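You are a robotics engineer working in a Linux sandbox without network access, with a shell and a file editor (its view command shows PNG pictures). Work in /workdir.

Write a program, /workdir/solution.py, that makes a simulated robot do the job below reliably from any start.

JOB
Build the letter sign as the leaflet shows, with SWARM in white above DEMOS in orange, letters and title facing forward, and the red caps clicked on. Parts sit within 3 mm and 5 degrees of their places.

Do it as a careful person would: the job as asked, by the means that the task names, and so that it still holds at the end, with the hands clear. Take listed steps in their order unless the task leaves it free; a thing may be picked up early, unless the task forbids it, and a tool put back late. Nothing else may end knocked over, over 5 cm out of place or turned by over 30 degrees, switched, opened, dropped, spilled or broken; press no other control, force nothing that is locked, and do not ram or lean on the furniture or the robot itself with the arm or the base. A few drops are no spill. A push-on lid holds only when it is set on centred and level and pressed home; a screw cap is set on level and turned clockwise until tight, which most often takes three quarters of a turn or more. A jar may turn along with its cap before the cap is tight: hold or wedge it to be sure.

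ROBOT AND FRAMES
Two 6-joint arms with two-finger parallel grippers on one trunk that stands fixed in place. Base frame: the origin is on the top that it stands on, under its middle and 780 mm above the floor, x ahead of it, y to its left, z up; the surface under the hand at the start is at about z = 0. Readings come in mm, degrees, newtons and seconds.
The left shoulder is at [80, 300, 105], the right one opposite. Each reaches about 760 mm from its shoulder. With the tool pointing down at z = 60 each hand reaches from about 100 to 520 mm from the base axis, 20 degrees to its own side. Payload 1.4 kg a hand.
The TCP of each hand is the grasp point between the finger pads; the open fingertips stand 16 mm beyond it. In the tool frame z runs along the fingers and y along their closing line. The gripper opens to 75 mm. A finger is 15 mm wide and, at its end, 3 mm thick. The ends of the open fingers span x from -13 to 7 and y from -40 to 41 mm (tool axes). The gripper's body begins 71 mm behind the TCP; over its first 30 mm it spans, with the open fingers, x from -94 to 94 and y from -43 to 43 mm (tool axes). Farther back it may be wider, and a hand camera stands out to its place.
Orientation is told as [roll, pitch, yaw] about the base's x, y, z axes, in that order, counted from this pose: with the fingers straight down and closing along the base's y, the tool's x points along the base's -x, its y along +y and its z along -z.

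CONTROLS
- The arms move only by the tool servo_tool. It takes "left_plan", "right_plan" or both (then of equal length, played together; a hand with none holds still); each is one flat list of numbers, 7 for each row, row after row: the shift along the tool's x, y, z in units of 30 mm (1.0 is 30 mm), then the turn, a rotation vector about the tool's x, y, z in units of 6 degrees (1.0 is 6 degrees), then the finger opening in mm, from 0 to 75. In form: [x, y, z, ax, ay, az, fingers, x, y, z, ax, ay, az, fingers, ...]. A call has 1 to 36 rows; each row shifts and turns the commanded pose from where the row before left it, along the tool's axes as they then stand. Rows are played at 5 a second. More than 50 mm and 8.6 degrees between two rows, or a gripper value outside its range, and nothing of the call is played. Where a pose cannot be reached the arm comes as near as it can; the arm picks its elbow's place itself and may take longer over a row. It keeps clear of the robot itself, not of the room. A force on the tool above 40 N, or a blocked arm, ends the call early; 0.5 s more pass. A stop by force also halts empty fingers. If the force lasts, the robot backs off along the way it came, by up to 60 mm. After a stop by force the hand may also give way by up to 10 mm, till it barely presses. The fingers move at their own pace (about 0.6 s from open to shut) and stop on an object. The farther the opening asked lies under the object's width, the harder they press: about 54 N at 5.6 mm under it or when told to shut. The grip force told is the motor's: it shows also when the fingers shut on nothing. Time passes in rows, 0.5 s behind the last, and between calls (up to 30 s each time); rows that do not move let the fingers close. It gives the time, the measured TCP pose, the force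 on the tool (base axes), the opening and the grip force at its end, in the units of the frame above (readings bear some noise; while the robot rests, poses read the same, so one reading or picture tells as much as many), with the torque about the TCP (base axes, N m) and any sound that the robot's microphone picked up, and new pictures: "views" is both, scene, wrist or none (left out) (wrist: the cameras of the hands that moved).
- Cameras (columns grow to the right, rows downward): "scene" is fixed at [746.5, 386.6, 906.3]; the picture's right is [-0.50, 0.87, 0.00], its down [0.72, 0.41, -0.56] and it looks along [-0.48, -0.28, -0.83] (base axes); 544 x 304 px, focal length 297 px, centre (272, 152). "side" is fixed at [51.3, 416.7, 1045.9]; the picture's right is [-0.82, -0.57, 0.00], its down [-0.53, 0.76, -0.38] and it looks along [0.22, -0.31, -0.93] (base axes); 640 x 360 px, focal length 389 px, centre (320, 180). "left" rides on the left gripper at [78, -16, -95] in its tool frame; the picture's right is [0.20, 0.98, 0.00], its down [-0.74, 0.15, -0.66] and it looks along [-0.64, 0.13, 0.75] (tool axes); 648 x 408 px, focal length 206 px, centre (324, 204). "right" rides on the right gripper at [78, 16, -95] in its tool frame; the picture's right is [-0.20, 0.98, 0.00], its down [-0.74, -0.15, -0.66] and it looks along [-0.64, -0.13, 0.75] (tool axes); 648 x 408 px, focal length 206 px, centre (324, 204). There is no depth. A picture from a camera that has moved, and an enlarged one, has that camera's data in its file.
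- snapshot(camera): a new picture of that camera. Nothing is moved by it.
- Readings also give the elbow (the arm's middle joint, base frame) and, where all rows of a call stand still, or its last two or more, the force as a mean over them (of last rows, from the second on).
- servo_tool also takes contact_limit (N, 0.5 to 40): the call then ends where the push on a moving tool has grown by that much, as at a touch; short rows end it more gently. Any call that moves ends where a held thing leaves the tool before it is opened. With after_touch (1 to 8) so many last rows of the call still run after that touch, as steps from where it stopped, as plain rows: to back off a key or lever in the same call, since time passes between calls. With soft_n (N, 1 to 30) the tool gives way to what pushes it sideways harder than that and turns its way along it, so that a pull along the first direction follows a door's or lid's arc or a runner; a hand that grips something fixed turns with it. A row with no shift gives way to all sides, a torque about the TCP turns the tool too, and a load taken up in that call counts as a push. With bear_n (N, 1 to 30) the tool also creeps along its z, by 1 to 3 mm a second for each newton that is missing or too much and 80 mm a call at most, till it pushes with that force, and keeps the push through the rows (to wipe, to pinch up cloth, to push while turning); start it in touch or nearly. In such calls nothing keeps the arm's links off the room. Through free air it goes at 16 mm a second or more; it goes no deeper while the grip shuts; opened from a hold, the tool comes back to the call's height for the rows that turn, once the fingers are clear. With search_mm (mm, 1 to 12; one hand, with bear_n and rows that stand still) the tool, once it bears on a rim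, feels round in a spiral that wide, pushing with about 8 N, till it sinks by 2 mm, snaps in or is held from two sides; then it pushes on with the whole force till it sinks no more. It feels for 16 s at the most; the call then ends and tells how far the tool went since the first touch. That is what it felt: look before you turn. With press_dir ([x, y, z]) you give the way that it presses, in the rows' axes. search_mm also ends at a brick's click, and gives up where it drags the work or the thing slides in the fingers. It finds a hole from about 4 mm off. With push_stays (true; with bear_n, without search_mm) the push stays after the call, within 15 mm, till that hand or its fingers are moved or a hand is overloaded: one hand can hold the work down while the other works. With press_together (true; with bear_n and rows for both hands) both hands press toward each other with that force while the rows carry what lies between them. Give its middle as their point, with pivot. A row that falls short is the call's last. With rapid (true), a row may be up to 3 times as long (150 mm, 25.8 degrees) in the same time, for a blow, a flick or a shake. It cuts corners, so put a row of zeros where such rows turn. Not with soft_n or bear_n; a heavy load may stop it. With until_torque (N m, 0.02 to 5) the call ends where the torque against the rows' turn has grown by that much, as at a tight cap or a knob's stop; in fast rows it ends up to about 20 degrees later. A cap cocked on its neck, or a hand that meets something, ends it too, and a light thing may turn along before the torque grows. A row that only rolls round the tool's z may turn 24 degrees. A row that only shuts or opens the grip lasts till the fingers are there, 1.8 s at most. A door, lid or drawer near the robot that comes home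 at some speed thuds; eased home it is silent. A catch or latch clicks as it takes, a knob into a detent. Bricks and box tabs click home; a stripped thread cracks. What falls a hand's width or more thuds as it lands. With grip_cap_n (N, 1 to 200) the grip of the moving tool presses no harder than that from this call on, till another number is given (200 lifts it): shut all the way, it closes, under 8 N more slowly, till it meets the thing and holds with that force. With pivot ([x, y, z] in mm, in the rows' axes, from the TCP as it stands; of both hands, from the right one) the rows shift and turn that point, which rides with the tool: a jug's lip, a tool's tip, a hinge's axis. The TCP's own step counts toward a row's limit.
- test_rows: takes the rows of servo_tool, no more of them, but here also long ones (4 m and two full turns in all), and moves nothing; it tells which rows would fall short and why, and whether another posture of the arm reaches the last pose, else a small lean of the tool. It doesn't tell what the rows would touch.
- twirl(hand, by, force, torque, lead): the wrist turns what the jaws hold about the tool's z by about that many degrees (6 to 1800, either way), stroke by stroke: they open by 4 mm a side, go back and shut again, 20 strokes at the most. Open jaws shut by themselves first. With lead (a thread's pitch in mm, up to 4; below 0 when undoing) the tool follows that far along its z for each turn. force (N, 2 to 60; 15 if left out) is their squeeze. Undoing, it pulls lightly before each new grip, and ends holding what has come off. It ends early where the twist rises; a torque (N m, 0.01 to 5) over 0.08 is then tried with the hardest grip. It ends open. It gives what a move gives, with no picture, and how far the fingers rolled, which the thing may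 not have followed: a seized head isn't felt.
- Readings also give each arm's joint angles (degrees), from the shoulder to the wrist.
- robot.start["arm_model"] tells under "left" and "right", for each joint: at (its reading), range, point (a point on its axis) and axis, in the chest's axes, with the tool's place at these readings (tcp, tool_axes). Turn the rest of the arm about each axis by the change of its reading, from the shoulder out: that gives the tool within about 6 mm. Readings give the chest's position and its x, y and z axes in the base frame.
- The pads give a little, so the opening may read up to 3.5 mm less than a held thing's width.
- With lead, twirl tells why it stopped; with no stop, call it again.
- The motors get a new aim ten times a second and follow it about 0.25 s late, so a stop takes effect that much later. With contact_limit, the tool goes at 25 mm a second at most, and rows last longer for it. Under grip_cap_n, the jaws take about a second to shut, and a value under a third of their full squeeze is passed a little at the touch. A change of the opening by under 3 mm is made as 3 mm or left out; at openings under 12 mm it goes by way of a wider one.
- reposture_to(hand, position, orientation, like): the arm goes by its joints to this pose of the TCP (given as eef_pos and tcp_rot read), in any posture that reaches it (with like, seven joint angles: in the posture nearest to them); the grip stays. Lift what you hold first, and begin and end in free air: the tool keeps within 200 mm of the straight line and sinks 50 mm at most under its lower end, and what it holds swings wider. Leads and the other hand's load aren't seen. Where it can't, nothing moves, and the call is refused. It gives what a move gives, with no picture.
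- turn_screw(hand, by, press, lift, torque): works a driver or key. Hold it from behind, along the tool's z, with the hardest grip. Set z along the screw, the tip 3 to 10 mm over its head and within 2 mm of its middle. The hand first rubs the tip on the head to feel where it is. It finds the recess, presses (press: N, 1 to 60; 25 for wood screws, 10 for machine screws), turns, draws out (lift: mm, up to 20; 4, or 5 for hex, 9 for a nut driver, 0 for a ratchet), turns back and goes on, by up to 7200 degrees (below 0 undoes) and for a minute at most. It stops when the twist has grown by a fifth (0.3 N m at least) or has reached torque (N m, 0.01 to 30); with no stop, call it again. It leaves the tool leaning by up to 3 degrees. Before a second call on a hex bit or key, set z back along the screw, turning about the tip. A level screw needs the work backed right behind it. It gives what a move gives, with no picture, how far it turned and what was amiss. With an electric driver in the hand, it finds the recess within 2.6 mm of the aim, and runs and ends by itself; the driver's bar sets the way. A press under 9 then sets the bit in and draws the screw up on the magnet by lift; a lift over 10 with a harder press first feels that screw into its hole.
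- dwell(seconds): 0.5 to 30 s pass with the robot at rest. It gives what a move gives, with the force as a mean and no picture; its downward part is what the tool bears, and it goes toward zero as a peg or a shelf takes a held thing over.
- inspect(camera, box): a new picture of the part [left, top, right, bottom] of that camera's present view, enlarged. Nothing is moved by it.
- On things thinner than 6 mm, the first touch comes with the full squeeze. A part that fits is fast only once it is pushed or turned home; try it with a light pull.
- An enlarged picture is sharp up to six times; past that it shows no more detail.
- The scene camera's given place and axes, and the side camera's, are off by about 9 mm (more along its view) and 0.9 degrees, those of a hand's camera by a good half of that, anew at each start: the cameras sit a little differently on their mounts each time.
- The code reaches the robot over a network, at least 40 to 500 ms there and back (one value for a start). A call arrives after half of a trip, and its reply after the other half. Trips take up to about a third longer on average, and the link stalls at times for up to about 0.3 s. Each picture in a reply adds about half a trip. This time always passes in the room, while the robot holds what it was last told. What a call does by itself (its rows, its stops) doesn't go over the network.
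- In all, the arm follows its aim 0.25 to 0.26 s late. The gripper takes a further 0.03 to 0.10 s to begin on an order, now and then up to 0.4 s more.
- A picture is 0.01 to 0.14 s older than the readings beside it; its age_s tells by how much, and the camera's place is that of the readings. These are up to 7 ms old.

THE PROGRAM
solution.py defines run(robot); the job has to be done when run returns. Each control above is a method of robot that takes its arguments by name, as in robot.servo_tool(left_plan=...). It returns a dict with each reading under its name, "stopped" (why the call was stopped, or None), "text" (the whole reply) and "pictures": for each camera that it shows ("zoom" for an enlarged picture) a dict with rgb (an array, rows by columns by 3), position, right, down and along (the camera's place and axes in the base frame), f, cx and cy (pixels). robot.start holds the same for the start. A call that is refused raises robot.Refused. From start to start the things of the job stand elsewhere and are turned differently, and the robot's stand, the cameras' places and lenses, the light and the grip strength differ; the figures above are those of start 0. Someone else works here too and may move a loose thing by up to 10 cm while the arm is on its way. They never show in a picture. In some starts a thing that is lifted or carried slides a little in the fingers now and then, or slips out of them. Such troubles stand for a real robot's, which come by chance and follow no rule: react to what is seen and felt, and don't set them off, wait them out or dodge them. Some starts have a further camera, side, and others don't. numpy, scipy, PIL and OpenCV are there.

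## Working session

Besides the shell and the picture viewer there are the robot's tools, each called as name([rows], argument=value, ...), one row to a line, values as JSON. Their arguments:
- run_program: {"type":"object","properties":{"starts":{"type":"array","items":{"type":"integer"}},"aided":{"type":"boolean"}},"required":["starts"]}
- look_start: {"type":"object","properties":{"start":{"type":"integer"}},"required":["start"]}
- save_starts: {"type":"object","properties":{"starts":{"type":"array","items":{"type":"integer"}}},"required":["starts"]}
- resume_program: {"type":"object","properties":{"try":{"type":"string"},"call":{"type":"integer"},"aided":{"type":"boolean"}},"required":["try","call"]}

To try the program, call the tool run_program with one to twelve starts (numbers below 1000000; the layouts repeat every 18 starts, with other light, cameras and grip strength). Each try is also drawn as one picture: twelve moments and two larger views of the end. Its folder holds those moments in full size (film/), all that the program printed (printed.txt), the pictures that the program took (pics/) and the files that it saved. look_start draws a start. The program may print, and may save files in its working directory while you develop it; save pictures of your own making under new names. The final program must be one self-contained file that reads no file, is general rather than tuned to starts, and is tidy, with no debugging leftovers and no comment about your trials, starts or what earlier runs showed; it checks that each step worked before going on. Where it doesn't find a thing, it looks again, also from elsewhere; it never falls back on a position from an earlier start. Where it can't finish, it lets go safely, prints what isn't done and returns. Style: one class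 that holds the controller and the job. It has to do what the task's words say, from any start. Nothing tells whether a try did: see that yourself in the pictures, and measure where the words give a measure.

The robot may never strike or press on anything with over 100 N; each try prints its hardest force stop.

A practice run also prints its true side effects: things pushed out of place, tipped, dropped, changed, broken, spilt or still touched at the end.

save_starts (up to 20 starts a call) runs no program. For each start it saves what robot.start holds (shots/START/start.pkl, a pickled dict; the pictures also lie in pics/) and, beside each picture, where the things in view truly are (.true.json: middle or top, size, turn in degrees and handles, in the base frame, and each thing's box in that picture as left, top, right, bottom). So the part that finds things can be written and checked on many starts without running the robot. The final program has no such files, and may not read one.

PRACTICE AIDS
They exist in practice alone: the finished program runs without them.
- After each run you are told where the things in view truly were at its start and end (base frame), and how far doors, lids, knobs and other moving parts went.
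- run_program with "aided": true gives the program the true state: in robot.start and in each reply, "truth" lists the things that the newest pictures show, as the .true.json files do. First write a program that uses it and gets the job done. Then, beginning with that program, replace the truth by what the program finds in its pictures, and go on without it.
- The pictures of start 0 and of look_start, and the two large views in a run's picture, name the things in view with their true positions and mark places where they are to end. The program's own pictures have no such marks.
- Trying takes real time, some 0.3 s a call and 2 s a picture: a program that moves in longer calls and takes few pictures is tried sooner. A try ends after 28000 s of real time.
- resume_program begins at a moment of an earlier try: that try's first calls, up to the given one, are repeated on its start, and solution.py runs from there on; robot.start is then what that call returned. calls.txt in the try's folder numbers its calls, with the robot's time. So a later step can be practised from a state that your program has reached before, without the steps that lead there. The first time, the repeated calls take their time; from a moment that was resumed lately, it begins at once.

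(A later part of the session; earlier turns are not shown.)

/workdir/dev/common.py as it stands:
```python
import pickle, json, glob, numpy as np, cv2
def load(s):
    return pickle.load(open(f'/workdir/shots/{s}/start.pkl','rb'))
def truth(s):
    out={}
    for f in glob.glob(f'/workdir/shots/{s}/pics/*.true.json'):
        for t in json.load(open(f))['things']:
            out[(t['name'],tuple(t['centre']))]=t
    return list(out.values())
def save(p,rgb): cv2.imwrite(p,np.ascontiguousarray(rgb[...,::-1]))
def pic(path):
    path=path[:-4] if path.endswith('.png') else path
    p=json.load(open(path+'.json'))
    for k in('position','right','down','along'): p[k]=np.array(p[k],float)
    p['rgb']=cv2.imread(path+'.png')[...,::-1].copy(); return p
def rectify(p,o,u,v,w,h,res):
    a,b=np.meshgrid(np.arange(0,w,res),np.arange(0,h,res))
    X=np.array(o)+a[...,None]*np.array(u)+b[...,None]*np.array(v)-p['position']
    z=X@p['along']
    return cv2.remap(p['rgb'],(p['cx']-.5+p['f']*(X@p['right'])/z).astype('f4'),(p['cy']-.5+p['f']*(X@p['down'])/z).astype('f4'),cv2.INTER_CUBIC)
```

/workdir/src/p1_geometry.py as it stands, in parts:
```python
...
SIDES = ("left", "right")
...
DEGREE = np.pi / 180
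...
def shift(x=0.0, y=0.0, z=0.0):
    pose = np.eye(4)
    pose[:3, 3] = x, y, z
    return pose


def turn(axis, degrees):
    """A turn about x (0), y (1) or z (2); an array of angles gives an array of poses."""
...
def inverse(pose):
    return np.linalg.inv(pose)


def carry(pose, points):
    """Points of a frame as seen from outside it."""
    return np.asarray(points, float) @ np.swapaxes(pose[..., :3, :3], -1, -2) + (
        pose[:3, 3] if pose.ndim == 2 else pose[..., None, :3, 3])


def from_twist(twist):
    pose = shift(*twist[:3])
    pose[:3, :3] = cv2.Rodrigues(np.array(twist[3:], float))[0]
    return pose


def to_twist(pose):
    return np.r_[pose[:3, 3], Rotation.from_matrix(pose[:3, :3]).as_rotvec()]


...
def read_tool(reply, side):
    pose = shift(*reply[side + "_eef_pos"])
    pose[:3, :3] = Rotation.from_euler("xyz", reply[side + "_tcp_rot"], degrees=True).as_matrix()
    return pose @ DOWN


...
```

View /workdir/v/a.png

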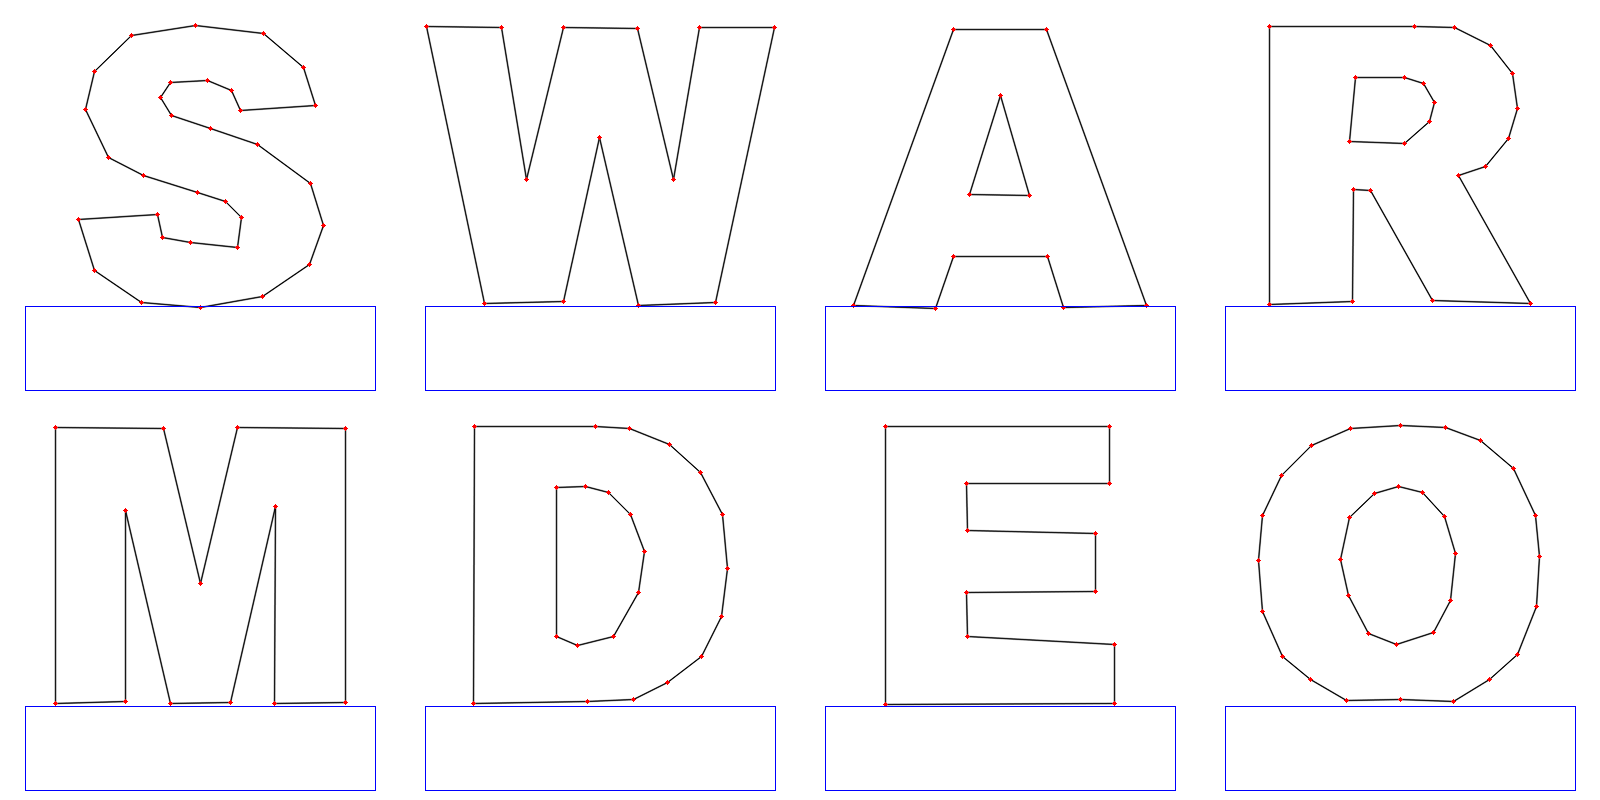

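```bash
cd /workdir/src; cat > p2_shapes.py <<'EOF'

# ---------------------------------------------------------------- the parts

GRAIN = 0.4
ON_EDGE = turn(0, 90)[:3, :3]


def rectangle(width, depth, x=0.0, y=0.0):
    return np.array([[-width, -depth], [width, -depth], [width, depth], [-width, depth]]) / 2 + [x, y]


def circle(diameter, x=0.0, y=0.0):
    angle = np.arange(24) * np.pi / 12
    return np.c_[np.cos(angle), np.sin(angle)] * diameter / 2 + [x, y]


def mirrored(half):
    return half + [(-x, y) for x, y in half[::-1] if x]


def lattice(*axes):
    return np.stack(np.meshgrid(*axes, indexing="ij"), -1).reshape(-1, len(axes))


def unit(vectors):
    return vectors / (np.linalg.norm(vectors, axis=-1, keepdims=True) + 1e-9)


def prism_edges(outline, low, high, outward):
    """Points on a prism's edges: place, direction, and the normals of the two faces that meet there."""
    sides = np.c_[np.roll(outline, -1, 0) - outline, np.zeros(len(outline))]
    along, up = unit(sides), np.array([0, 0, 1.0])
    normals = np.cross(along, up) * outward * np.sign(np.cross(np.c_[outline, sides[:, 2]], sides)[:, 2].sum())
    rims, corners = [], []
    for i, corner in enumerate(outline):
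        length = np.linalg.norm(sides[i])
        count = max(1, round(length / (2 + length / 60)))
        for part, level in itertools.product((np.arange(count) + 0.5) / count, (low, high)):
            rims.append([np.r_[corner, level] + part * sides[i], along[i], normals[i], up])
        count = max(1, round((high - low) / 2))
        for part in (np.arange(count) + 0.5) / count:
            corners.append([np.r_[corner, low + part * (high - low)], up, normals[i], normals[i - 1]])
    return np.array(rims), np.array(corners)


def solid(filled, cut=(), axes=np.eye(3)):
    """A shape from prisms (outline, low, high) along the last of the axes: its edges and its bulk."""
    prisms = [(np.array(outline, float), low, high, i < len(filled))
              for i, (outline, low, high) in enumerate([*filled, *cut])]
    ends = np.vstack([np.c_[outline, np.full(len(outline), level)] for outline, *levels, _ in prisms for level in levels])
    box = np.array([ends.min(0), ends.max(0)])
    size = np.ceil((box[1] - box[0] + 4) / GRAIN).astype(int)[1::-1]
    floor, roof = np.full(size, 1e3, "f4"), np.full(size, -1e3, "f4")
    for outline, low, high, fills in prisms:
        corners = np.round(((outline - box[0, :2] + 2) / GRAIN - 0.5) * 16).astype("i4")
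        area = cv2.fillPoly(np.zeros(size, "u1"), [corners], 1, shift=4) > 0
        if fills:
            floor[area], roof[area] = np.minimum(floor[area], low), np.maximum(roof[area], high)
        else:
            from_above, from_below = area & (high >= roof), area & (low <= floor)
            roof[from_above], floor[from_below] = low, high
    shape = Record(axes=axes, box=box, floor=cv2.dilate(floor, None) + 0.3, roof=cv2.erode(roof, None) - 0.3)
    rims, corners = map(np.concatenate, zip(*[prism_edges(*prism[:3], 1 if prism[3] else -1) for prism in prisms]))
    (above, above_out), (below, below_out) = [
        [inside(shape, rims[:, 0] + [0, 0, up] + out * rims[:, 2]) for out in (-1.2, 1.2)] for up in (1, -1)]
    roofed, floored = above & above_out, below & below_out
    rims[roofed | (above & ~below), 3] *= -1
    edges = np.concatenate([rims, corners])
    keep = ~inside(shape, edges[:, 0]) & ~np.r_[roofed & floored, np.zeros(len(corners), bool)]
    shape.hollow = np.r_[roofed | floored, np.zeros(len(corners), bool)][keep]
    shape.points, shape.tangents, *shape.normals = np.swapaxes(edges[keep] @ axes.T, 0, 1)
    shape.round = (shape.normals[0] * shape.normals[1]).sum(1) > 0.85
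    bulk = lattice(*[np.linspace(low + 2, high - 2, round((high - low) / 5) + 1) for low, high in box.T])
    shape.core = bulk[np.all([inside(shape, bulk + off) for off in lattice([-1, 1], [-1, 1], [0])], 0)] @ axes.T
    shape.middle = axes @ box.mean(0)
    shape.size = abs(axes @ (box[1] - box[0]))
    shape.radius = np.linalg.norm(shape.size) / 2
    shape.outlooks = {}
    return shape


def inside(shape, points):
    """Whether points, told along the prisms' axes, lie in the shape's bulk."""
    cell = ((points[..., :2] - shape.box[0, :2] + 2) / GRAIN).astype(int)
    at = cell[..., 1].clip(0, shape.floor.shape[0] - 1), cell[..., 0].clip(0, shape.floor.shape[1] - 1)
    return (points[..., 2] > shape.floor[at]) & (points[..., 2] < shape.roof[at])


def hides(shape, points, eye):
    """Whether the shape stands between the eye and each point (both in the shape's frame)."""
    points = points @ shape.axes
    rays = eye @ shape.axes - points + 1e-9
    walls = (shape.box[:, None] - points) / rays
    enter, leave = walls.min(0).max(1).clip(0), walls.max(0).min(1).clip(None, 1)
    hidden = leave > enter
    steps = enter[hidden, None] + (leave - enter)[hidden, None] * np.linspace(0.08, 1, 20) ** 1.6
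    hidden[hidden] = inside(shape, points[hidden, None] + steps[..., None] * rays[hidden, None]).any(1)
    return hidden


def edges_toward(shape, eye):
    """The numbers of the edge points that show from a place in the shape's frame."""
    rays = unit(eye - shape.points)
    first, second = ((rays * normals).sum(1) for normals in shape.normals)
    lit = np.where(shape.hollow, np.minimum(first, second), np.maximum(first, second)) > 0.03
    chosen = np.flatnonzero(np.where(shape.round, first * second < 0, lit))
    return chosen[~hides(shape, shape.points[chosen], eye)]


GLYPHS = {
    "S": [[(-17.4, 24.3), (-6.1, 25.1), (-4.9, 21.9), (-1.3, 20.5), (4.2, 20.9), (6, 24), (3.6, 26.9), (-8, 30.7),
           (-13.3, 33.6), (-16.3, 40.1), (-15.1, 45.7), (-9.8, 50.6), (-0.6, 52.2), (9, 50.9), (14.6, 46.3),
           (16.4, 40.6), (5.7, 39.9), (4.6, 42.8), (1.1, 44.3), (-4, 43.9), (-5.6, 41.6), (-4.1, 39.2), (8.3, 35),
           (15.4, 30), (17.6, 23.4), (15.6, 17.7), (9.2, 13.1), (0, 11.8), (-8.6, 12.8), (-15, 17.3)]],
    "W": [mirrored([(0, 36), (5.4, 12), (16.5, 12), (24.9, 52), (14.1, 52), (10.5, 30), (5.3, 52)])],
    "A": [mirrored([(6.7, 19), (9.1, 12), (20.9, 12), (6.7, 51.8)]), mirrored([(4.3, 28), (0, 42)])],
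    "R": [[(-18.6, 52), (2, 52), (7.9, 51.6), (13, 49.2), (16.1, 45.1), (16.8, 40.3), (15.6, 36), (12.3, 32.2),
           (8.4, 30.5), (18.7, 12), (5, 12), (-4.1, 28.4), (-6.7, 28.4), (-6.7, 12), (-18.6, 12)],
          [(-6.7, 44.4), (0.6, 44.4), (3.5, 43.4), (5, 40.6), (4, 37.4), (0.6, 35.7), (-6.7, 35.7)]],
    "M": [mirrored([(0, 29.4), (5.3, 51.9), (20.7, 51.9), (20.7, 12), (10.7, 12), (10.7, 40.2), (4.2, 12)])],
    "D": [[(-18, 52), (-0.6, 52), (4.4, 51.5), (9.9, 49.4), (14.4, 45.3), (17.4, 39.3), (18.2, 32), (17.4, 24.8),
           (14.5, 19), (9.8, 14.9), (4.6, 12.6), (-1, 12), (-18, 12)],
          [(-6.3, 43.3), (-2.1, 43.3), (1.6, 42.3), (4.6, 39.2), (6.2, 32.2), (4.8, 25.6), (1.8, 22), (-2.1, 20.9),
           (-6.3, 20.9)]],
    "E": [[(-16.4, 52), (15.7, 52), (15.7, 43.7), (-4.7, 43.7), (-4.7, 36.7), (13.7, 36.7), (13.7, 28.3),
           (-4.7, 28.3), (-4.7, 20.9), (16.4, 20.9), (16.4, 12), (-16.4, 12)]],
    "O": [mirrored([(0, 52.3), (6.8, 51.7), (12.2, 49.5), (16.6, 45.4), (19.4, 39.2), (20.1, 32.3), (19.4, 25.4),
                    (16.7, 19.2), (12.4, 15.1), (7, 12.6), (0, 11.9)]),
          mirrored([(0, 43.5), (3.6, 42.4), (6.8, 39), (8.2, 32.4), (6.9, 25.8), (3.8, 22), (0, 20.9)])],
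}
PITCH, PIN_X = 58.0, 161.0
HALF_TURNS = [np.eye(4), turn(2, 180)]


def kind(name, colour, shape, rests, alike, grips):
    """A kind of part. rests: how it can lie, the common ways first; alike: turns that leave it the same;
    grips: (the axis that the fingers close along, the width there, the middle of the place to hold)."""
    settled = []
    for rest in rests:
        x, y, _ = carry(rest, shape.middle)
        settled.append(shift(-x, -y, -carry(rest, shape.points)[:, 2].min()) @ rest)
    settled[0] = np.eye(4)
    return Record(name=name, colour=colour, shape=shape, rests=settled, alike=alike, grips=grips)


def letter(glyph, colour):
    outer, *holes = GLYPHS[glyph]
    shape = solid([(rectangle(50, 10.5, 0, 6.75), -12, 12), (outer, -10.9, 10.9)],
                  [(hole, -12, 12) for hole in holes], ON_EDGE)
    rests = [np.eye(4), turn(0, -88.6), turn(0, 88.6), turn(1, 98), turn(1, -98)]
    return kind(f"{colour} {glyph}", colour, shape, rests, HALF_TURNS[:1 + (glyph in "AMOW")], [])


BASE = kind("base", "grey", solid(
    [(rectangle(360, 125), 0.5, 16)] + [(circle(8, x, -18), 16, 43) for x in (-PIN_X, PIN_X)],
    [(rectangle(25.2, 25.2, x, 38), 6, 16) for x in (-PIN_X, PIN_X)] + [(rectangle(59.2, 15.2, 0, -50.2), 6, 16)]),
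    [np.eye(4)], HALF_TURNS[:1], [])
RAIL = kind("rail", "blue", solid(
    [(rectangle(350, 38), 0.55, 15.75)],
    [(rectangle(51.2, 25.2, i * PITCH), 8, 16) for i in range(-2, 3)]
    + [(circle(9.2, x), 0, 16) for x in (-PIN_X, PIN_X)]),
    [np.eye(4)], HALF_TURNS, [])
TITLE = kind("title", "grey", solid([(rectangle(58, 14), 1, 28)]),
             [np.eye(4), turn(0, -90), turn(1, 90)], HALF_TURNS[:1], [])
RISER = kind("riser", "grey", solid([(rectangle(24, 24), 1.5, 72), (circle(8), 72, 97)]),
             [np.eye(4), turn(0, 90)], list(turn(2, np.arange(0, 360, 90))), [])
CAP = kind("cap", "red", solid([(circle(18), 0, 18.7)], [(circle(8.5), 0, 13)]),
           [np.eye(4), turn(0, 90), turn(0, 180)], list(turn(2, np.arange(0, 360, 15))), [])
UPPER_WORD = [letter(glyph, "white") for glyph in "SWARM"]
LOWER_WORD = [letter(glyph, "orange") for glyph in "DEMOS"]

EOF
cat > p3_vision.py <<'EOF'

# ---------------------------------------------------------------- pictures

# A finger's cross-sections: z, x from, x to and thickness. y counts outward from the pad.
FINGER = np.array([(16.2, -6.5, 5.2, 2.7), (-12.3, -30, 6.2, 6.8), (-38, -51, 6.4, 17.2), (-52, -94, 6.4, 24.7)])
# The edges of a finger that its hand's camera always sees, and those that it sees from the pad's side.
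FINGER_BACK = [[(5.1, 2.6, 15.6), (6.2, 6.75, -12.5), (6.35, 20.85, -47.3)],
               [(5.1, 2.6, 15.6), (4.4, 0, 15.9)]]
FINGER_FAR = [[(4.4, 0, 15.9), (-6.3, 0.1, 16), (-17.8, 0, 2.1), (-29.9, 0.65, -12), (-51.2, 2, -38)]]
HAND_BEGINS = 0.417


def camera_pose(picture):
    left, _, right = np.linalg.svd(np.c_[picture["right"], picture["down"], picture["along"]])
    pose = shift(*picture["position"])
    pose[:3, :3] = left @ right
    return pose


def open_view(picture, **facts):
    """A picture with its lens. Its pose in the room, its mount on the tool and its mask are set later."""
    return Record(image=cv2.GaussianBlur(picture["rgb"].astype("f4"), (0, 0), 0.7), focus=picture["f"],
                  centre=np.array([picture["cx"], picture["cy"]]) - 0.5, maps=None, **facts)


def pixels(view, points):
    """Where points of the camera's frame show in the picture."""
    return points[..., :2] / np.maximum(points[..., 2:], 1e-3) * view.focus + view.centre


def sample(image, spots):
    flat = np.ascontiguousarray(spots.reshape(-1, spots.shape[-2], 2), "f4")
    found = cv2.remap(image, flat, None, cv2.INTER_LINEAR, borderMode=cv2.BORDER_REPLICATE)
    return found.reshape(spots.shape[:-1] + image.shape[2:])


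def mask_hand(view):
    """Marks the pixels that the two fingers (1 and 2) and the rest of the hand (4) cover."""
    view.mask = np.zeros(view.image.shape[:2], "u1")
    for bit, sign in ((1, 1), (2, -1)):
        layer = np.zeros_like(view.mask)
        for piece in zip(FINGER, FINGER[1:]):
            corners = [(x, sign * (view.opening / 2 + y), z) for z, far, near, thick in piece
                       for x in (far - 0.7, near + 0.7) for y in (-0.5, thick + 1)]
            outline = pixels(view, carry(inverse(view.mount), corners))
            cv2.fillConvexPoly(layer, cv2.convexHull(outline.round().astype("i4")), bit)
        view.mask |= cv2.dilate(layer, None)
    view.mask[max(0, int(view.centre[1] + HAND_BEGINS * view.focus)):] = 4
    view.mask[:3] = view.mask[-3:] = view.mask[:, :3] = view.mask[:, -3:] = 4


def in_sight(view, points, others=()):
    """Whether points of the room show in a view, past the hand and past others, given as (shape, pose)."""
    local = carry(inverse(view.pose), points)
    spot = pixels(view, local).round().clip(0, np.array(view.mask.shape[::-1]) - 1).astype(int)
    cover = view.mask[spot[:, 1], spot[:, 0]]
    across = carry(view.mount, local)[:, 1]
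    shown = (local[:, 2] > 15) & (cover < 4)
    for bit, sign in ((1, 1), (2, -1)):
        before_pad = np.maximum(sign * across - 1.5, sign * view.mount[1, 3] + 1) < view.opening / 2
        shown &= before_pad | (cover & bit == 0)
    eye = view.pose[:3, 3]
    for shape, pose in others:
        if not shown.any():
            break
        rays, toward = points[shown] - eye, carry(pose, shape.middle) - eye
        nearest = rays * ((rays @ toward) / (rays * rays).sum(1)).clip(0, 1)[:, None]
        if ((nearest - toward) ** 2).sum(1).min() < shape.radius ** 2:
            back = inverse(pose)
            shown[shown] = ~hides(shape, carry(back, points[shown]), carry(back, eye))
    return shown


def trace(view, points, tangents, reach):
    """Seeks edges across a model's edges (camera frame). Gives the normals, and the three best finds
    of each point: their distances along its normal from the picture's corner, and their strengths."""
    spots = pixels(view, points)
    along = unit(pixels(view, points + tangents / 2) - spots)
    normals = along[:, ::-1] * [-1, 1]
    steps = np.arange(-reach - 2, reach + 3)
    strips = sample(view.image, spots[None, :, None] + normals[:, None] * steps[:, None]
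                    + np.multiply.outer([-1.5, 0, 1.5], along)[:, :, None])
    profile = strips.mean(0)
    slope = np.linalg.norm(profile[:, 2:] - profile[:, :-2], axis=2) / 2
    sideways = np.linalg.norm(strips[0] - strips[2], axis=2)[:, 2:-2] / 3
    level = (profile[:, 4:] + profile[:, :-4]).max(2) / 2 + 25
    before, here, after = slope[:, :-2], slope[:, 1:-1], slope[:, 2:]
    strength = np.where((here >= before) & (here > after), (here - 1.5 * sideways).clip(0) / level, 0)
    offset = steps[2:-2] + (before - after) / np.minimum(before - 2 * here + after, -1e-6) / 2
    best = np.argsort(-strength, 1)[:, :3]
    found = (spots * normals).sum(1)[:, None] + np.take_along_axis(offset, best, 1)
    return normals, found, np.take_along_axis(strength, best, 1)


def misfit(view, pose, points, normals, found):
    """How far the finds lie from a frame's points (pixels), and how its twist moves these."""
    local = carry(inverse(view.pose) @ pose, points)
    slope = np.c_[normals, -(local[:, :2] * normals).sum(1) / local[:, 2]] * view.focus / local[:, 2:]
    slope = slope @ view.pose[:3, :3].T @ pose[:3, :3]
    return found - (pixels(view, local) * normals).sum(1)[:, None], np.c_[slope, np.cross(points, slope)]


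def fit(sights, pose, doubt):
    """Fits a frame's pose to edges. sights: (view, points, tangents); doubt: the covariance of its twist.
    Gives the pose, what the pictures tell of the twist (information, pull) and how well they bear it out."""
    prior, twist, width = inverse(doubt), np.zeros(6), None
    root = np.linalg.cholesky(doubt)
    while True:
        traces = []
        for view, points, tangents in sights:
            local = inverse(view.pose) @ pose @ from_twist(twist)
            scale = view.focus / carry(local, points)[:, 2]
            if width is None:
                ahead = unit(np.cross(tangents, carry(inverse(local), np.zeros(3)) - points))
                wobble = np.linalg.norm(np.c_[ahead, np.cross(points, ahead)] @ root, axis=1)
                reach = 2.5 * np.percentile(wobble * scale, 80)
            else:
                reach = 2 * width * np.median(scale)
            finds = trace(view, carry(local, points), tangents @ local[:3, :3].T, int(min(reach, 45)) + 2)
            traces.append((view, points, scale, *finds))
        scale, strength = (np.concatenate([entry[i] for entry in traces]) for i in (2, 5))
        clear = strength ** 2 / (strength ** 2 + 0.03 ** 2)
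        trust = clear * np.sqrt(strength.clip(0, 0.3) / 0.3 + 0.05)
        first = width is None
        width = np.median(wobble) * 0.6 if first else width / 2.5
        blur = np.hypot(0.55, scale * max(width, 0.25))[:, None]
        for step in range(3):
            now = pose @ from_twist(twist)
            gaps, slopes = map(np.concatenate, zip(*[misfit(view, now, points, normals, found)
                                                     for view, points, _, normals, found, _ in traces]))
            if first and step == 0 and np.median(blur) > 1.2:
                draws = np.vstack([np.zeros(6), np.random.default_rng(0).normal(size=(300, 6))]) @ root.T
                few = slice(None, None, len(gaps) // 150 + 1)
                left = (gaps[few] - (draws @ slopes[few].T)[..., None]) / blur[few]
                twist = draws[(trust[few] / (1 + left ** 2)).max(2).sum(1).argmax()]
                gaps = gaps - (slopes @ twist)[:, None]
            near = np.exp(-0.5 * (gaps / blur) ** 2)
            pick = np.arange(len(gaps)), (trust * near).argmax(1)
            weight = (trust * near)[pick] / blur[:, 0] ** 2 * scale.clip(0, 1) / 2
            information = slopes.T @ (slopes * weight[:, None])
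            pull = slopes.T @ (weight * gaps[pick]) + information @ twist
            twist = np.linalg.solve(information + prior, pull)
        if width <= 0.25 and not first:
            ends = np.cumsum([len(points) for _, points, _ in sights])[:-1]
            return Record(pose=pose @ from_twist(twist), twist=twist, information=information, pull=pull,
                          support=np.split((clear * near)[pick], ends))


def sight(view, shape, pose, others=(), most=400):
    """The edge points of a part that a view shows, or None if they are too few."""
    chosen = edges_toward(shape, carry(inverse(pose), view.pose[:3, 3]))
    chosen = chosen[in_sight(view, carry(pose, shape.points[chosen]), others)]
    if len(chosen) < 12:
        return None
    chosen = chosen[np.linspace(0, len(chosen) - 1, min(most, len(chosen))).astype(int)]
    return view, shape.points[chosen], shape.tangents[chosen]


def find_mount(views):
    """The camera's true pose on the tool, from the outlines of the open fingers in its views."""
    told = views[0].mount
    blend = Record(**vars(views[0]))
    blend.image = sum(np.sqrt(view.image * 255) for view in views) / len(views)
    points, tangents = [], []
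    for sign, line in itertools.product((1, -1), FINGER_BACK + FINGER_FAR):
        line = (np.array(line) + [0, blend.opening / 2, 0]) * [1, sign, 1]
        for start, end in zip(line, line[1:]):
            count = int(np.linalg.norm(end - start) / 1.2) + 1
            points += [start + (end - start) * (i + 0.5) / count for i in range(count)]
            tangents += [unit(end - start)] * count
    points, tangents = carry(inverse(told), points), np.array(tangents) @ told[:3, :3]
    keep = points[:, 1] < HAND_BEGINS * points[:, 2]
    points, tangents = points[keep], tangents[keep]
    normals = unit(pixels(blend, points + tangents) - pixels(blend, points))[:, ::-1] * [-1, 1]
    shifts = lattice(np.arange(-12, 13), np.arange(-12, 13), np.arange(-24, 25, 2))
    spots = pixels(blend, points[::2] + shifts[:, None])
    grey = blend.image.sum(2)
    step = abs(sample(grey, spots + normals[::2]) - sample(grey, spots - normals[::2]))
    best = shift(*shifts[step.clip(0, 60).mean(1).argmax()])
    blend.pose = np.eye(4)
    for size in (2, 1):
        best = fit([(blend, points, tangents)], best, np.diag(np.r_[[size] * 3, [0.6 * DEGREE] * 3] ** 2)).pose
    return told @ inverse(best)

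EOF
cat > build.sh <<'EOF'
#!/bin/bash
cd /workdir/src; cat p[0-9]*.py > /workdir/dev/sol.py
EOF
chmod +x build.sh; ./build.sh; cd ../dev; cat > off.py <<'EOF'
import glob,pickle,json,time,sys
from sol import *
import sol
from common import truth,save,load
np.set_printoptions(precision=2,suppress=True,linewidth=170)
def survey(s):
    d=glob.glob(f'/workdir/runs/0[01][90]_start{s}')[0]
    L=pickle.load(open(d+'/log.pkl','rb'));F=[f for f in sorted(glob.glob(d+'/pics/*.png')) if '/000_' not in f]
    for (side,r),f in zip(L,F): r['pictures'][side]['rgb']=cv2.imread(f)[...,::-1].copy()
    return L
def show(view,items=(),sc=1,gamma=.7,mask=True):
    im=(255*(view.image/255.)**gamma).astype('u1')
    if mask:
        e=cv2.morphologyEx((view.mask>0).astype('u1'),cv2.MORPH_GRADIENT,np.ones((2,2)))>0;im[e]=(255,0,255)
    im=cv2.resize(im,None,fx=sc,fy=sc,interpolation=cv2.INTER_CUBIC)
    for it in items:
        s=sight(view,*it,[o for o in items if o is not it],1000)
        if s:
            for p in (pixels(view,carry(inverse(view.pose)@it[1],s[1]))+.5)*sc-.5: cv2.circle(im,(int(p[0]*8),int(p[1]*8)),5,(0,255,0),-1,cv2.LINE_AA,3)
    return im
def sheet(ims,cols,path='/workdir/v/a.png'):
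    ims=list(ims)
    while len(ims)%cols: ims.append(ims[0]*0)
    save(path,np.vstack([np.hstack(ims[i:i+cols]) for i in range(0,len(ims),cols)]))
EOF
cat > t2.py <<'EOF'
t=__import__('time').time()
from off import *
print('import',time.time()-t,[len(k.shape.points) for k in [BASE,RAIL,TITLE,RISER,CAP]+UPPER_WORD],[len(k.shape.core) for k in [BASE,RAIL,TITLE,RISER,CAP]+UPPER_WORD])
ims=[]
for s in range(18):
    L=survey(s)
    for side in SIDES:
        V=[open_view(r['pictures'][k],opening=r[k+'_opening'],mount=inverse(read_tool(r,k))@camera_pose(r['pictures'][k])) for k,r in L if k==side]
        t=time.time();M=find_mount(V);t=time.time()-t;M2=find_mount(V[:4]);M3=find_mount(V[4:])
        e=to_twist(inverse(V[0].mount)@M);d=to_twist(M2@inverse(M3));print(s,side,e[:3],e[3:]/DEGREE,'halves',d[:3],d[3:]/DEGREE,round(t,2))
        v=V[3];v.mount=M;mask_hand(v);v.image=np.mean([np.sqrt(x.image*255) for x in V],0);ims.append(show(v,gamma=1)[130:330,110:540])
sheet(ims[:16],4)
EOF
python3 t2.py
```

```text
import 0.8727643489837646 [1432, 1388, 160, 556, 456, 640, 476, 420, 553, 498] [5446, 1738, 312, 540, 29, 294, 414, 330, 354, 468]
0 left [ 0.2  -0.2  12.38] [ 0.03 -0.46  0.03] halves [ 0.    0.02 -0.19] [0.07 0.01 0.06] 0.27
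0 right [ 2.28 -3.86 10.13] [0.44 0.89 0.46] halves [ 0.46 -0.09  0.08] [ 0.04  0.3  -0.12] 0.14
1 left [ 5.04 -3.58 -4.13] [ 1.23  0.2  -0.01] halves [-0.09  0.17 -0.13] [ 0.35 -0.51  0.24] 0.15
1 right [-2.09  1.03 -3.19] [ 0.75  0.28 -0.07] halves [ 0.1   0.14 -0.26] [0.06 0.14 0.07] 0.15
2 left [-1.33 -2.68  3.45] [ 0.45 -0.24  0.42] halves [-0.04  0.09 -0.04] [ 0.21 -0.31  0.11] 0.15
2 right [3.63 0.53 6.63] [ 0.72  0.29 -0.4 ] halves [ 0.2  -0.05 -0.  ] [-0.06  0.13 -0.14] 0.16
3 left [ 1.71  4.75 -5.18] [ 0.21 -0.37  0.18] halves [ 0.02  0.05 -0.22] [ 0.13 -0.02  0.1 ] 0.16
3 right [-2.   -1.15 18.53] [0.75 0.1  0.08] halves [0.28 0.02 0.25] [0.06 0.4  0.06] 0.14
4 left [ 0.5  -0.47 -0.53] [ 0.45 -0.61 -0.33] halves [ 0.02  0.09 -0.19] [0.13 0.13 0.2 ] 0.16
4 right [-5.49 -2.98 -2.07] [ 0.69  0.25 -0.1 ] halves [0.13 0.   0.13] [ 0.04 -0.01  0.04] 0.15
5 left [-2.35 -2.53 -4.96] [0.43 0.04 0.05] halves [ 0.04  0.02 -0.22] [0.15 0.14 0.18] 0.14
5 right [-4.4   2.67 14.87] [-0.18  0.12  0.3 ] halves [ 0.15 -0.04  0.05] [ 0.06  0.08 -0.03] 0.15
6 left [-2.22  4.12  8.23] [-0.37 -0.2  -0.34] halves [ 0.01  0.05 -0.13] [0.09 0.06 0.1 ] 0.16
6 right [ 1.95 -0.71  2.91] [0.42 0.57 0.34] halves [ 0.14 -0.    0.05] [0.01 0.03 0.05] 0.15
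7 left [5.53 0.09 0.89] [ 0.18 -0.38 -0.04] halves [ 0.05  0.05 -0.11] [0.14 0.   0.11] 0.14
7 right [-1.49 -4.13  0.82] [ 0.43  0.11 -0.68] halves [ 0.25 -0.02 -0.  ] [-0.03  0.11 -0.07] 0.17
8 left [-2.48  5.1  -6.71] [ 0.23 -0.23 -0.7 ] halves [ 0.04  0.11 -0.06] [0.14 0.02 0.2 ] 0.17
8 right [-2.67 -2.37  1.1 ] [-0.12 -0.25 -0.26] halves [ 0.03 -0.01  0.21] [-0.06 -0.06  0.01] 0.15
9 left [ 1.92  5.39 17.59] [ 0.07 -0.29  0.18] halves [-0.02 -0.07 -0.06] [-0.06  0.14 -0.11] 0.21
9 right [-4.55  1.56 -2.95] [ 0.56 -0.01  0.19] halves [ 0.24 -0.02  0.23] [-0.07  0.11 -0.01] 0.15
10 left [-3.02 -1.45  3.33] [0.94 0.02 0.18] halves [-0.08 -0.01 -0.2 ] [ 0.05 -0.09 -0.01] 0.16
10 right [-6.    0.97  4.66] [0.96 0.1  0.01] halves [0.18 0.06 0.11] [0.   0.06 0.13] 0.16
11 left [1.25 2.79 4.69] [ 0.28 -0.17  0.38] halves [ 0.08  0.   -0.26] [0.17 0.11 0.07] 0.2
11 right [-0.96 -2.4   5.39] [ 0.11 -0.17  0.27] halves [ 0.3  -0.03  0.16] [-0.08  0.24 -0.05] 0.17
12 left [-6.45 -1.2  12.74] [ 0.36 -0.24 -0.3 ] halves [0.02 0.12 0.09] [0.06 0.22 0.22] 0.16
12 right [ 1.43  0.1  -5.76] [0.63 0.47 0.35] halves [0.12 0.01 0.2 ] [-0.06  0.09  0.04] 0.16
13 left [-4.62 -2.08 -6.21] [0.93 0.61 0.09] halves [ 0.03  0.12 -0.14] [ 0.14 -0.01  0.27] 0.2
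13 right [ 4.72 -0.75 15.03] [0.44 0.39 0.54] halves [ 0.21 -0.06  0.24] [-0.04  0.24 -0.06] 0.14
14 left [ -0.55   3.48 -15.93] [0.41 0.03 0.04] halves [-0.05  0.06 -0.3 ] [ 0.12 -0.22  0.12] 0.18
14 right [-1.01 -4.78  4.77] [ 0.48 -0.29 -0.34] halves [ 0.29 -0.07  0.07] [ 0.07  0.26 -0.13] 0.15
15 left [ -0.57  -1.34 -10.99] [ 0.75  0.12 -0.39] halves [ 0.08  0.15 -0.12] [0.17 0.14 0.35] 0.22
15 right [ 2.22  2.83 12.61] [ 0.42 -0.03 -0.34] halves [ 0.36 -0.14  0.39] [-0.21  0.32 -0.18] 0.16
16 left [ 1.66 -0.09  6.5 ] [ 0.44 -0.25  0.23] halves [-0.03  0.   -0.09] [ 0.02  0.07 -0.04] 0.15
16 right [-0.62 -0.57  7.08] [0.59 0.18 0.35] halves [ 0.25 -0.05 -0.01] [ 0.01  0.1  -0.08] 0.15
17 left [  0.77  -2.77 -11.66] [1.23 0.37 0.7 ] halves [ 0.04  0.11 -0.2 ] [ 0.1  -0.13  0.18] 0.22
17 right [-2.02  1.31  4.99] [0.85 0.12 0.01] halves [ 0.26 -0.08  0.43] [-0.12  0.25 -0.05] 0.15
```

View /workdir/v/a.png

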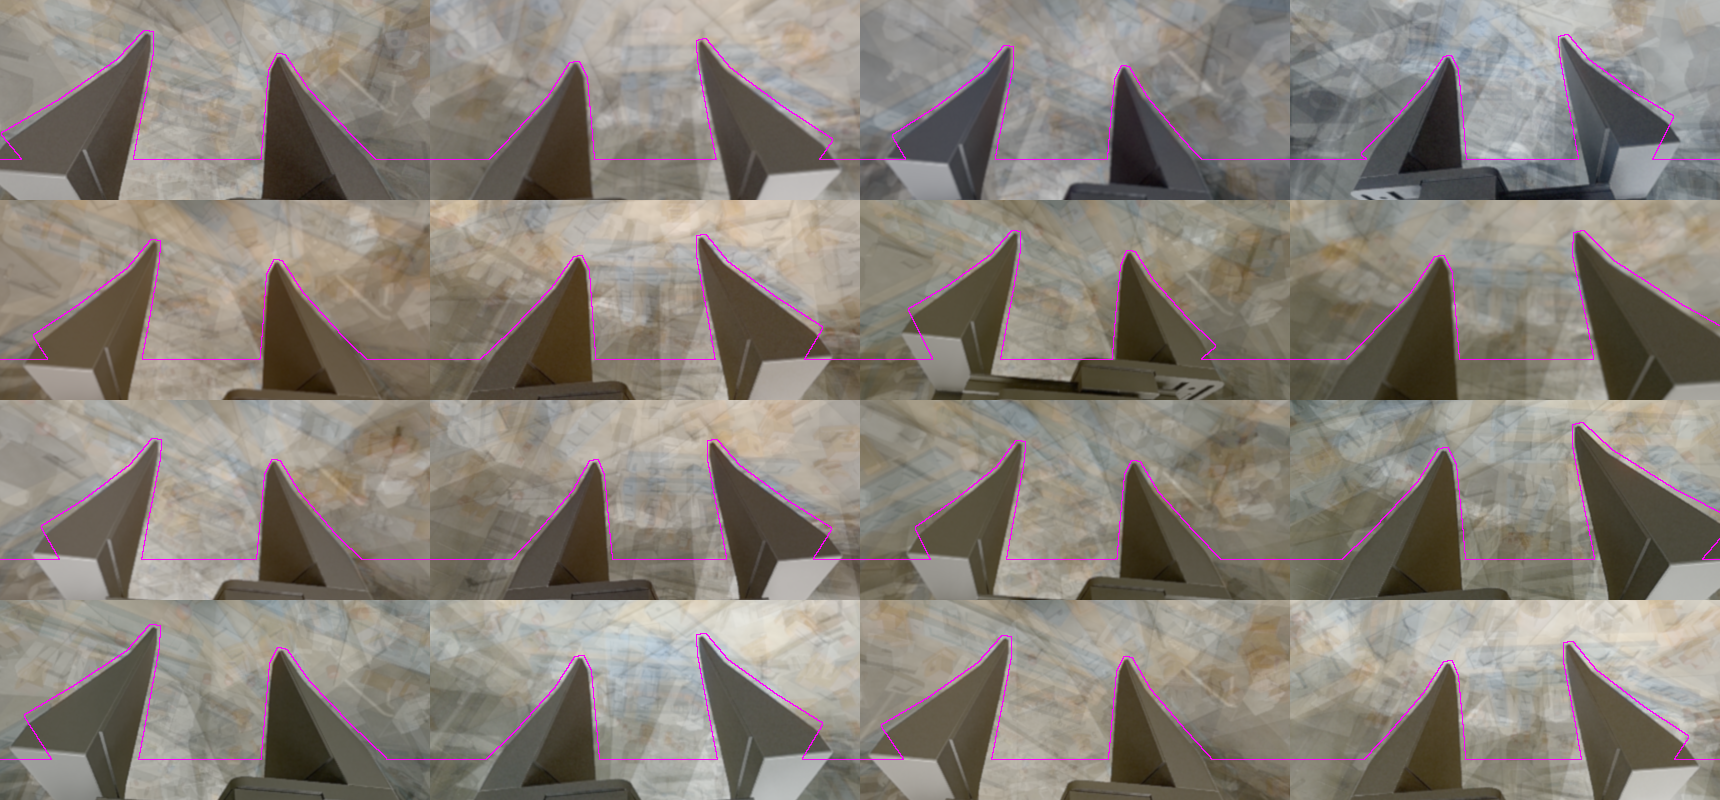

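```bash
cd /workdir/src; python3 - <<'EOF'
import re
p='p3_vision.py';s=open(p).read()
s=s.replace("FINGER = np.array([(16.2, -6.5, 5.2, 2.7), (-12.3, -30, 6.2, 6.8), (-38, -51, 6.4, 17.2), (-52, -94, 6.4, 24.7)])",
"FINGER = np.array([(16.2, -6.5, 5.2, 2.7), (-12.3, -30, 6.2, 6.8), (-38, -51, 6.4, 17.2), (-52, -94, 6.4, 24.7),\n                   (-66, -94, 6.4, 24.7)])")
open(p,'w').write(s)
EOF
./build.sh; cd ../dev; cat > t3.py <<'EOF'
from off import *
ims=[]
for s in range(18):
    L=survey(s)
    for side in SIDES:
        I=np.concatenate([cv2.GaussianBlur(r['pictures'][k]['rgb'].astype('f4'),(0,0),.7)[:160].reshape(-1,3) for k,r in L if k==side]);I=I[(I.max(1)>40)]
        g=np.log(I+10);a=g[:,0]-g[:,2];b=g[:,0]-g[:,1]
        H=np.histogram2d(-b,a,[130,200],[[-1.6,1],[-1.8,2.2]])[0]
        im=cv2.applyColorMap((np.log1p(H)*26).clip(0,255).astype('u1'),cv2.COLORMAP_INFERNO)[...,::-1].copy();im[80,::4]=255;im[::4,90]=255
        cv2.putText(im,f'{s}{side[0]}',(2,12),0,.4,(255,255,255));ims.append(cv2.resize(im,None,fx=1.3,fy=1.3))
sheet(ims,6)
EOF
python3 t3.py
```

```text
(no output)
```

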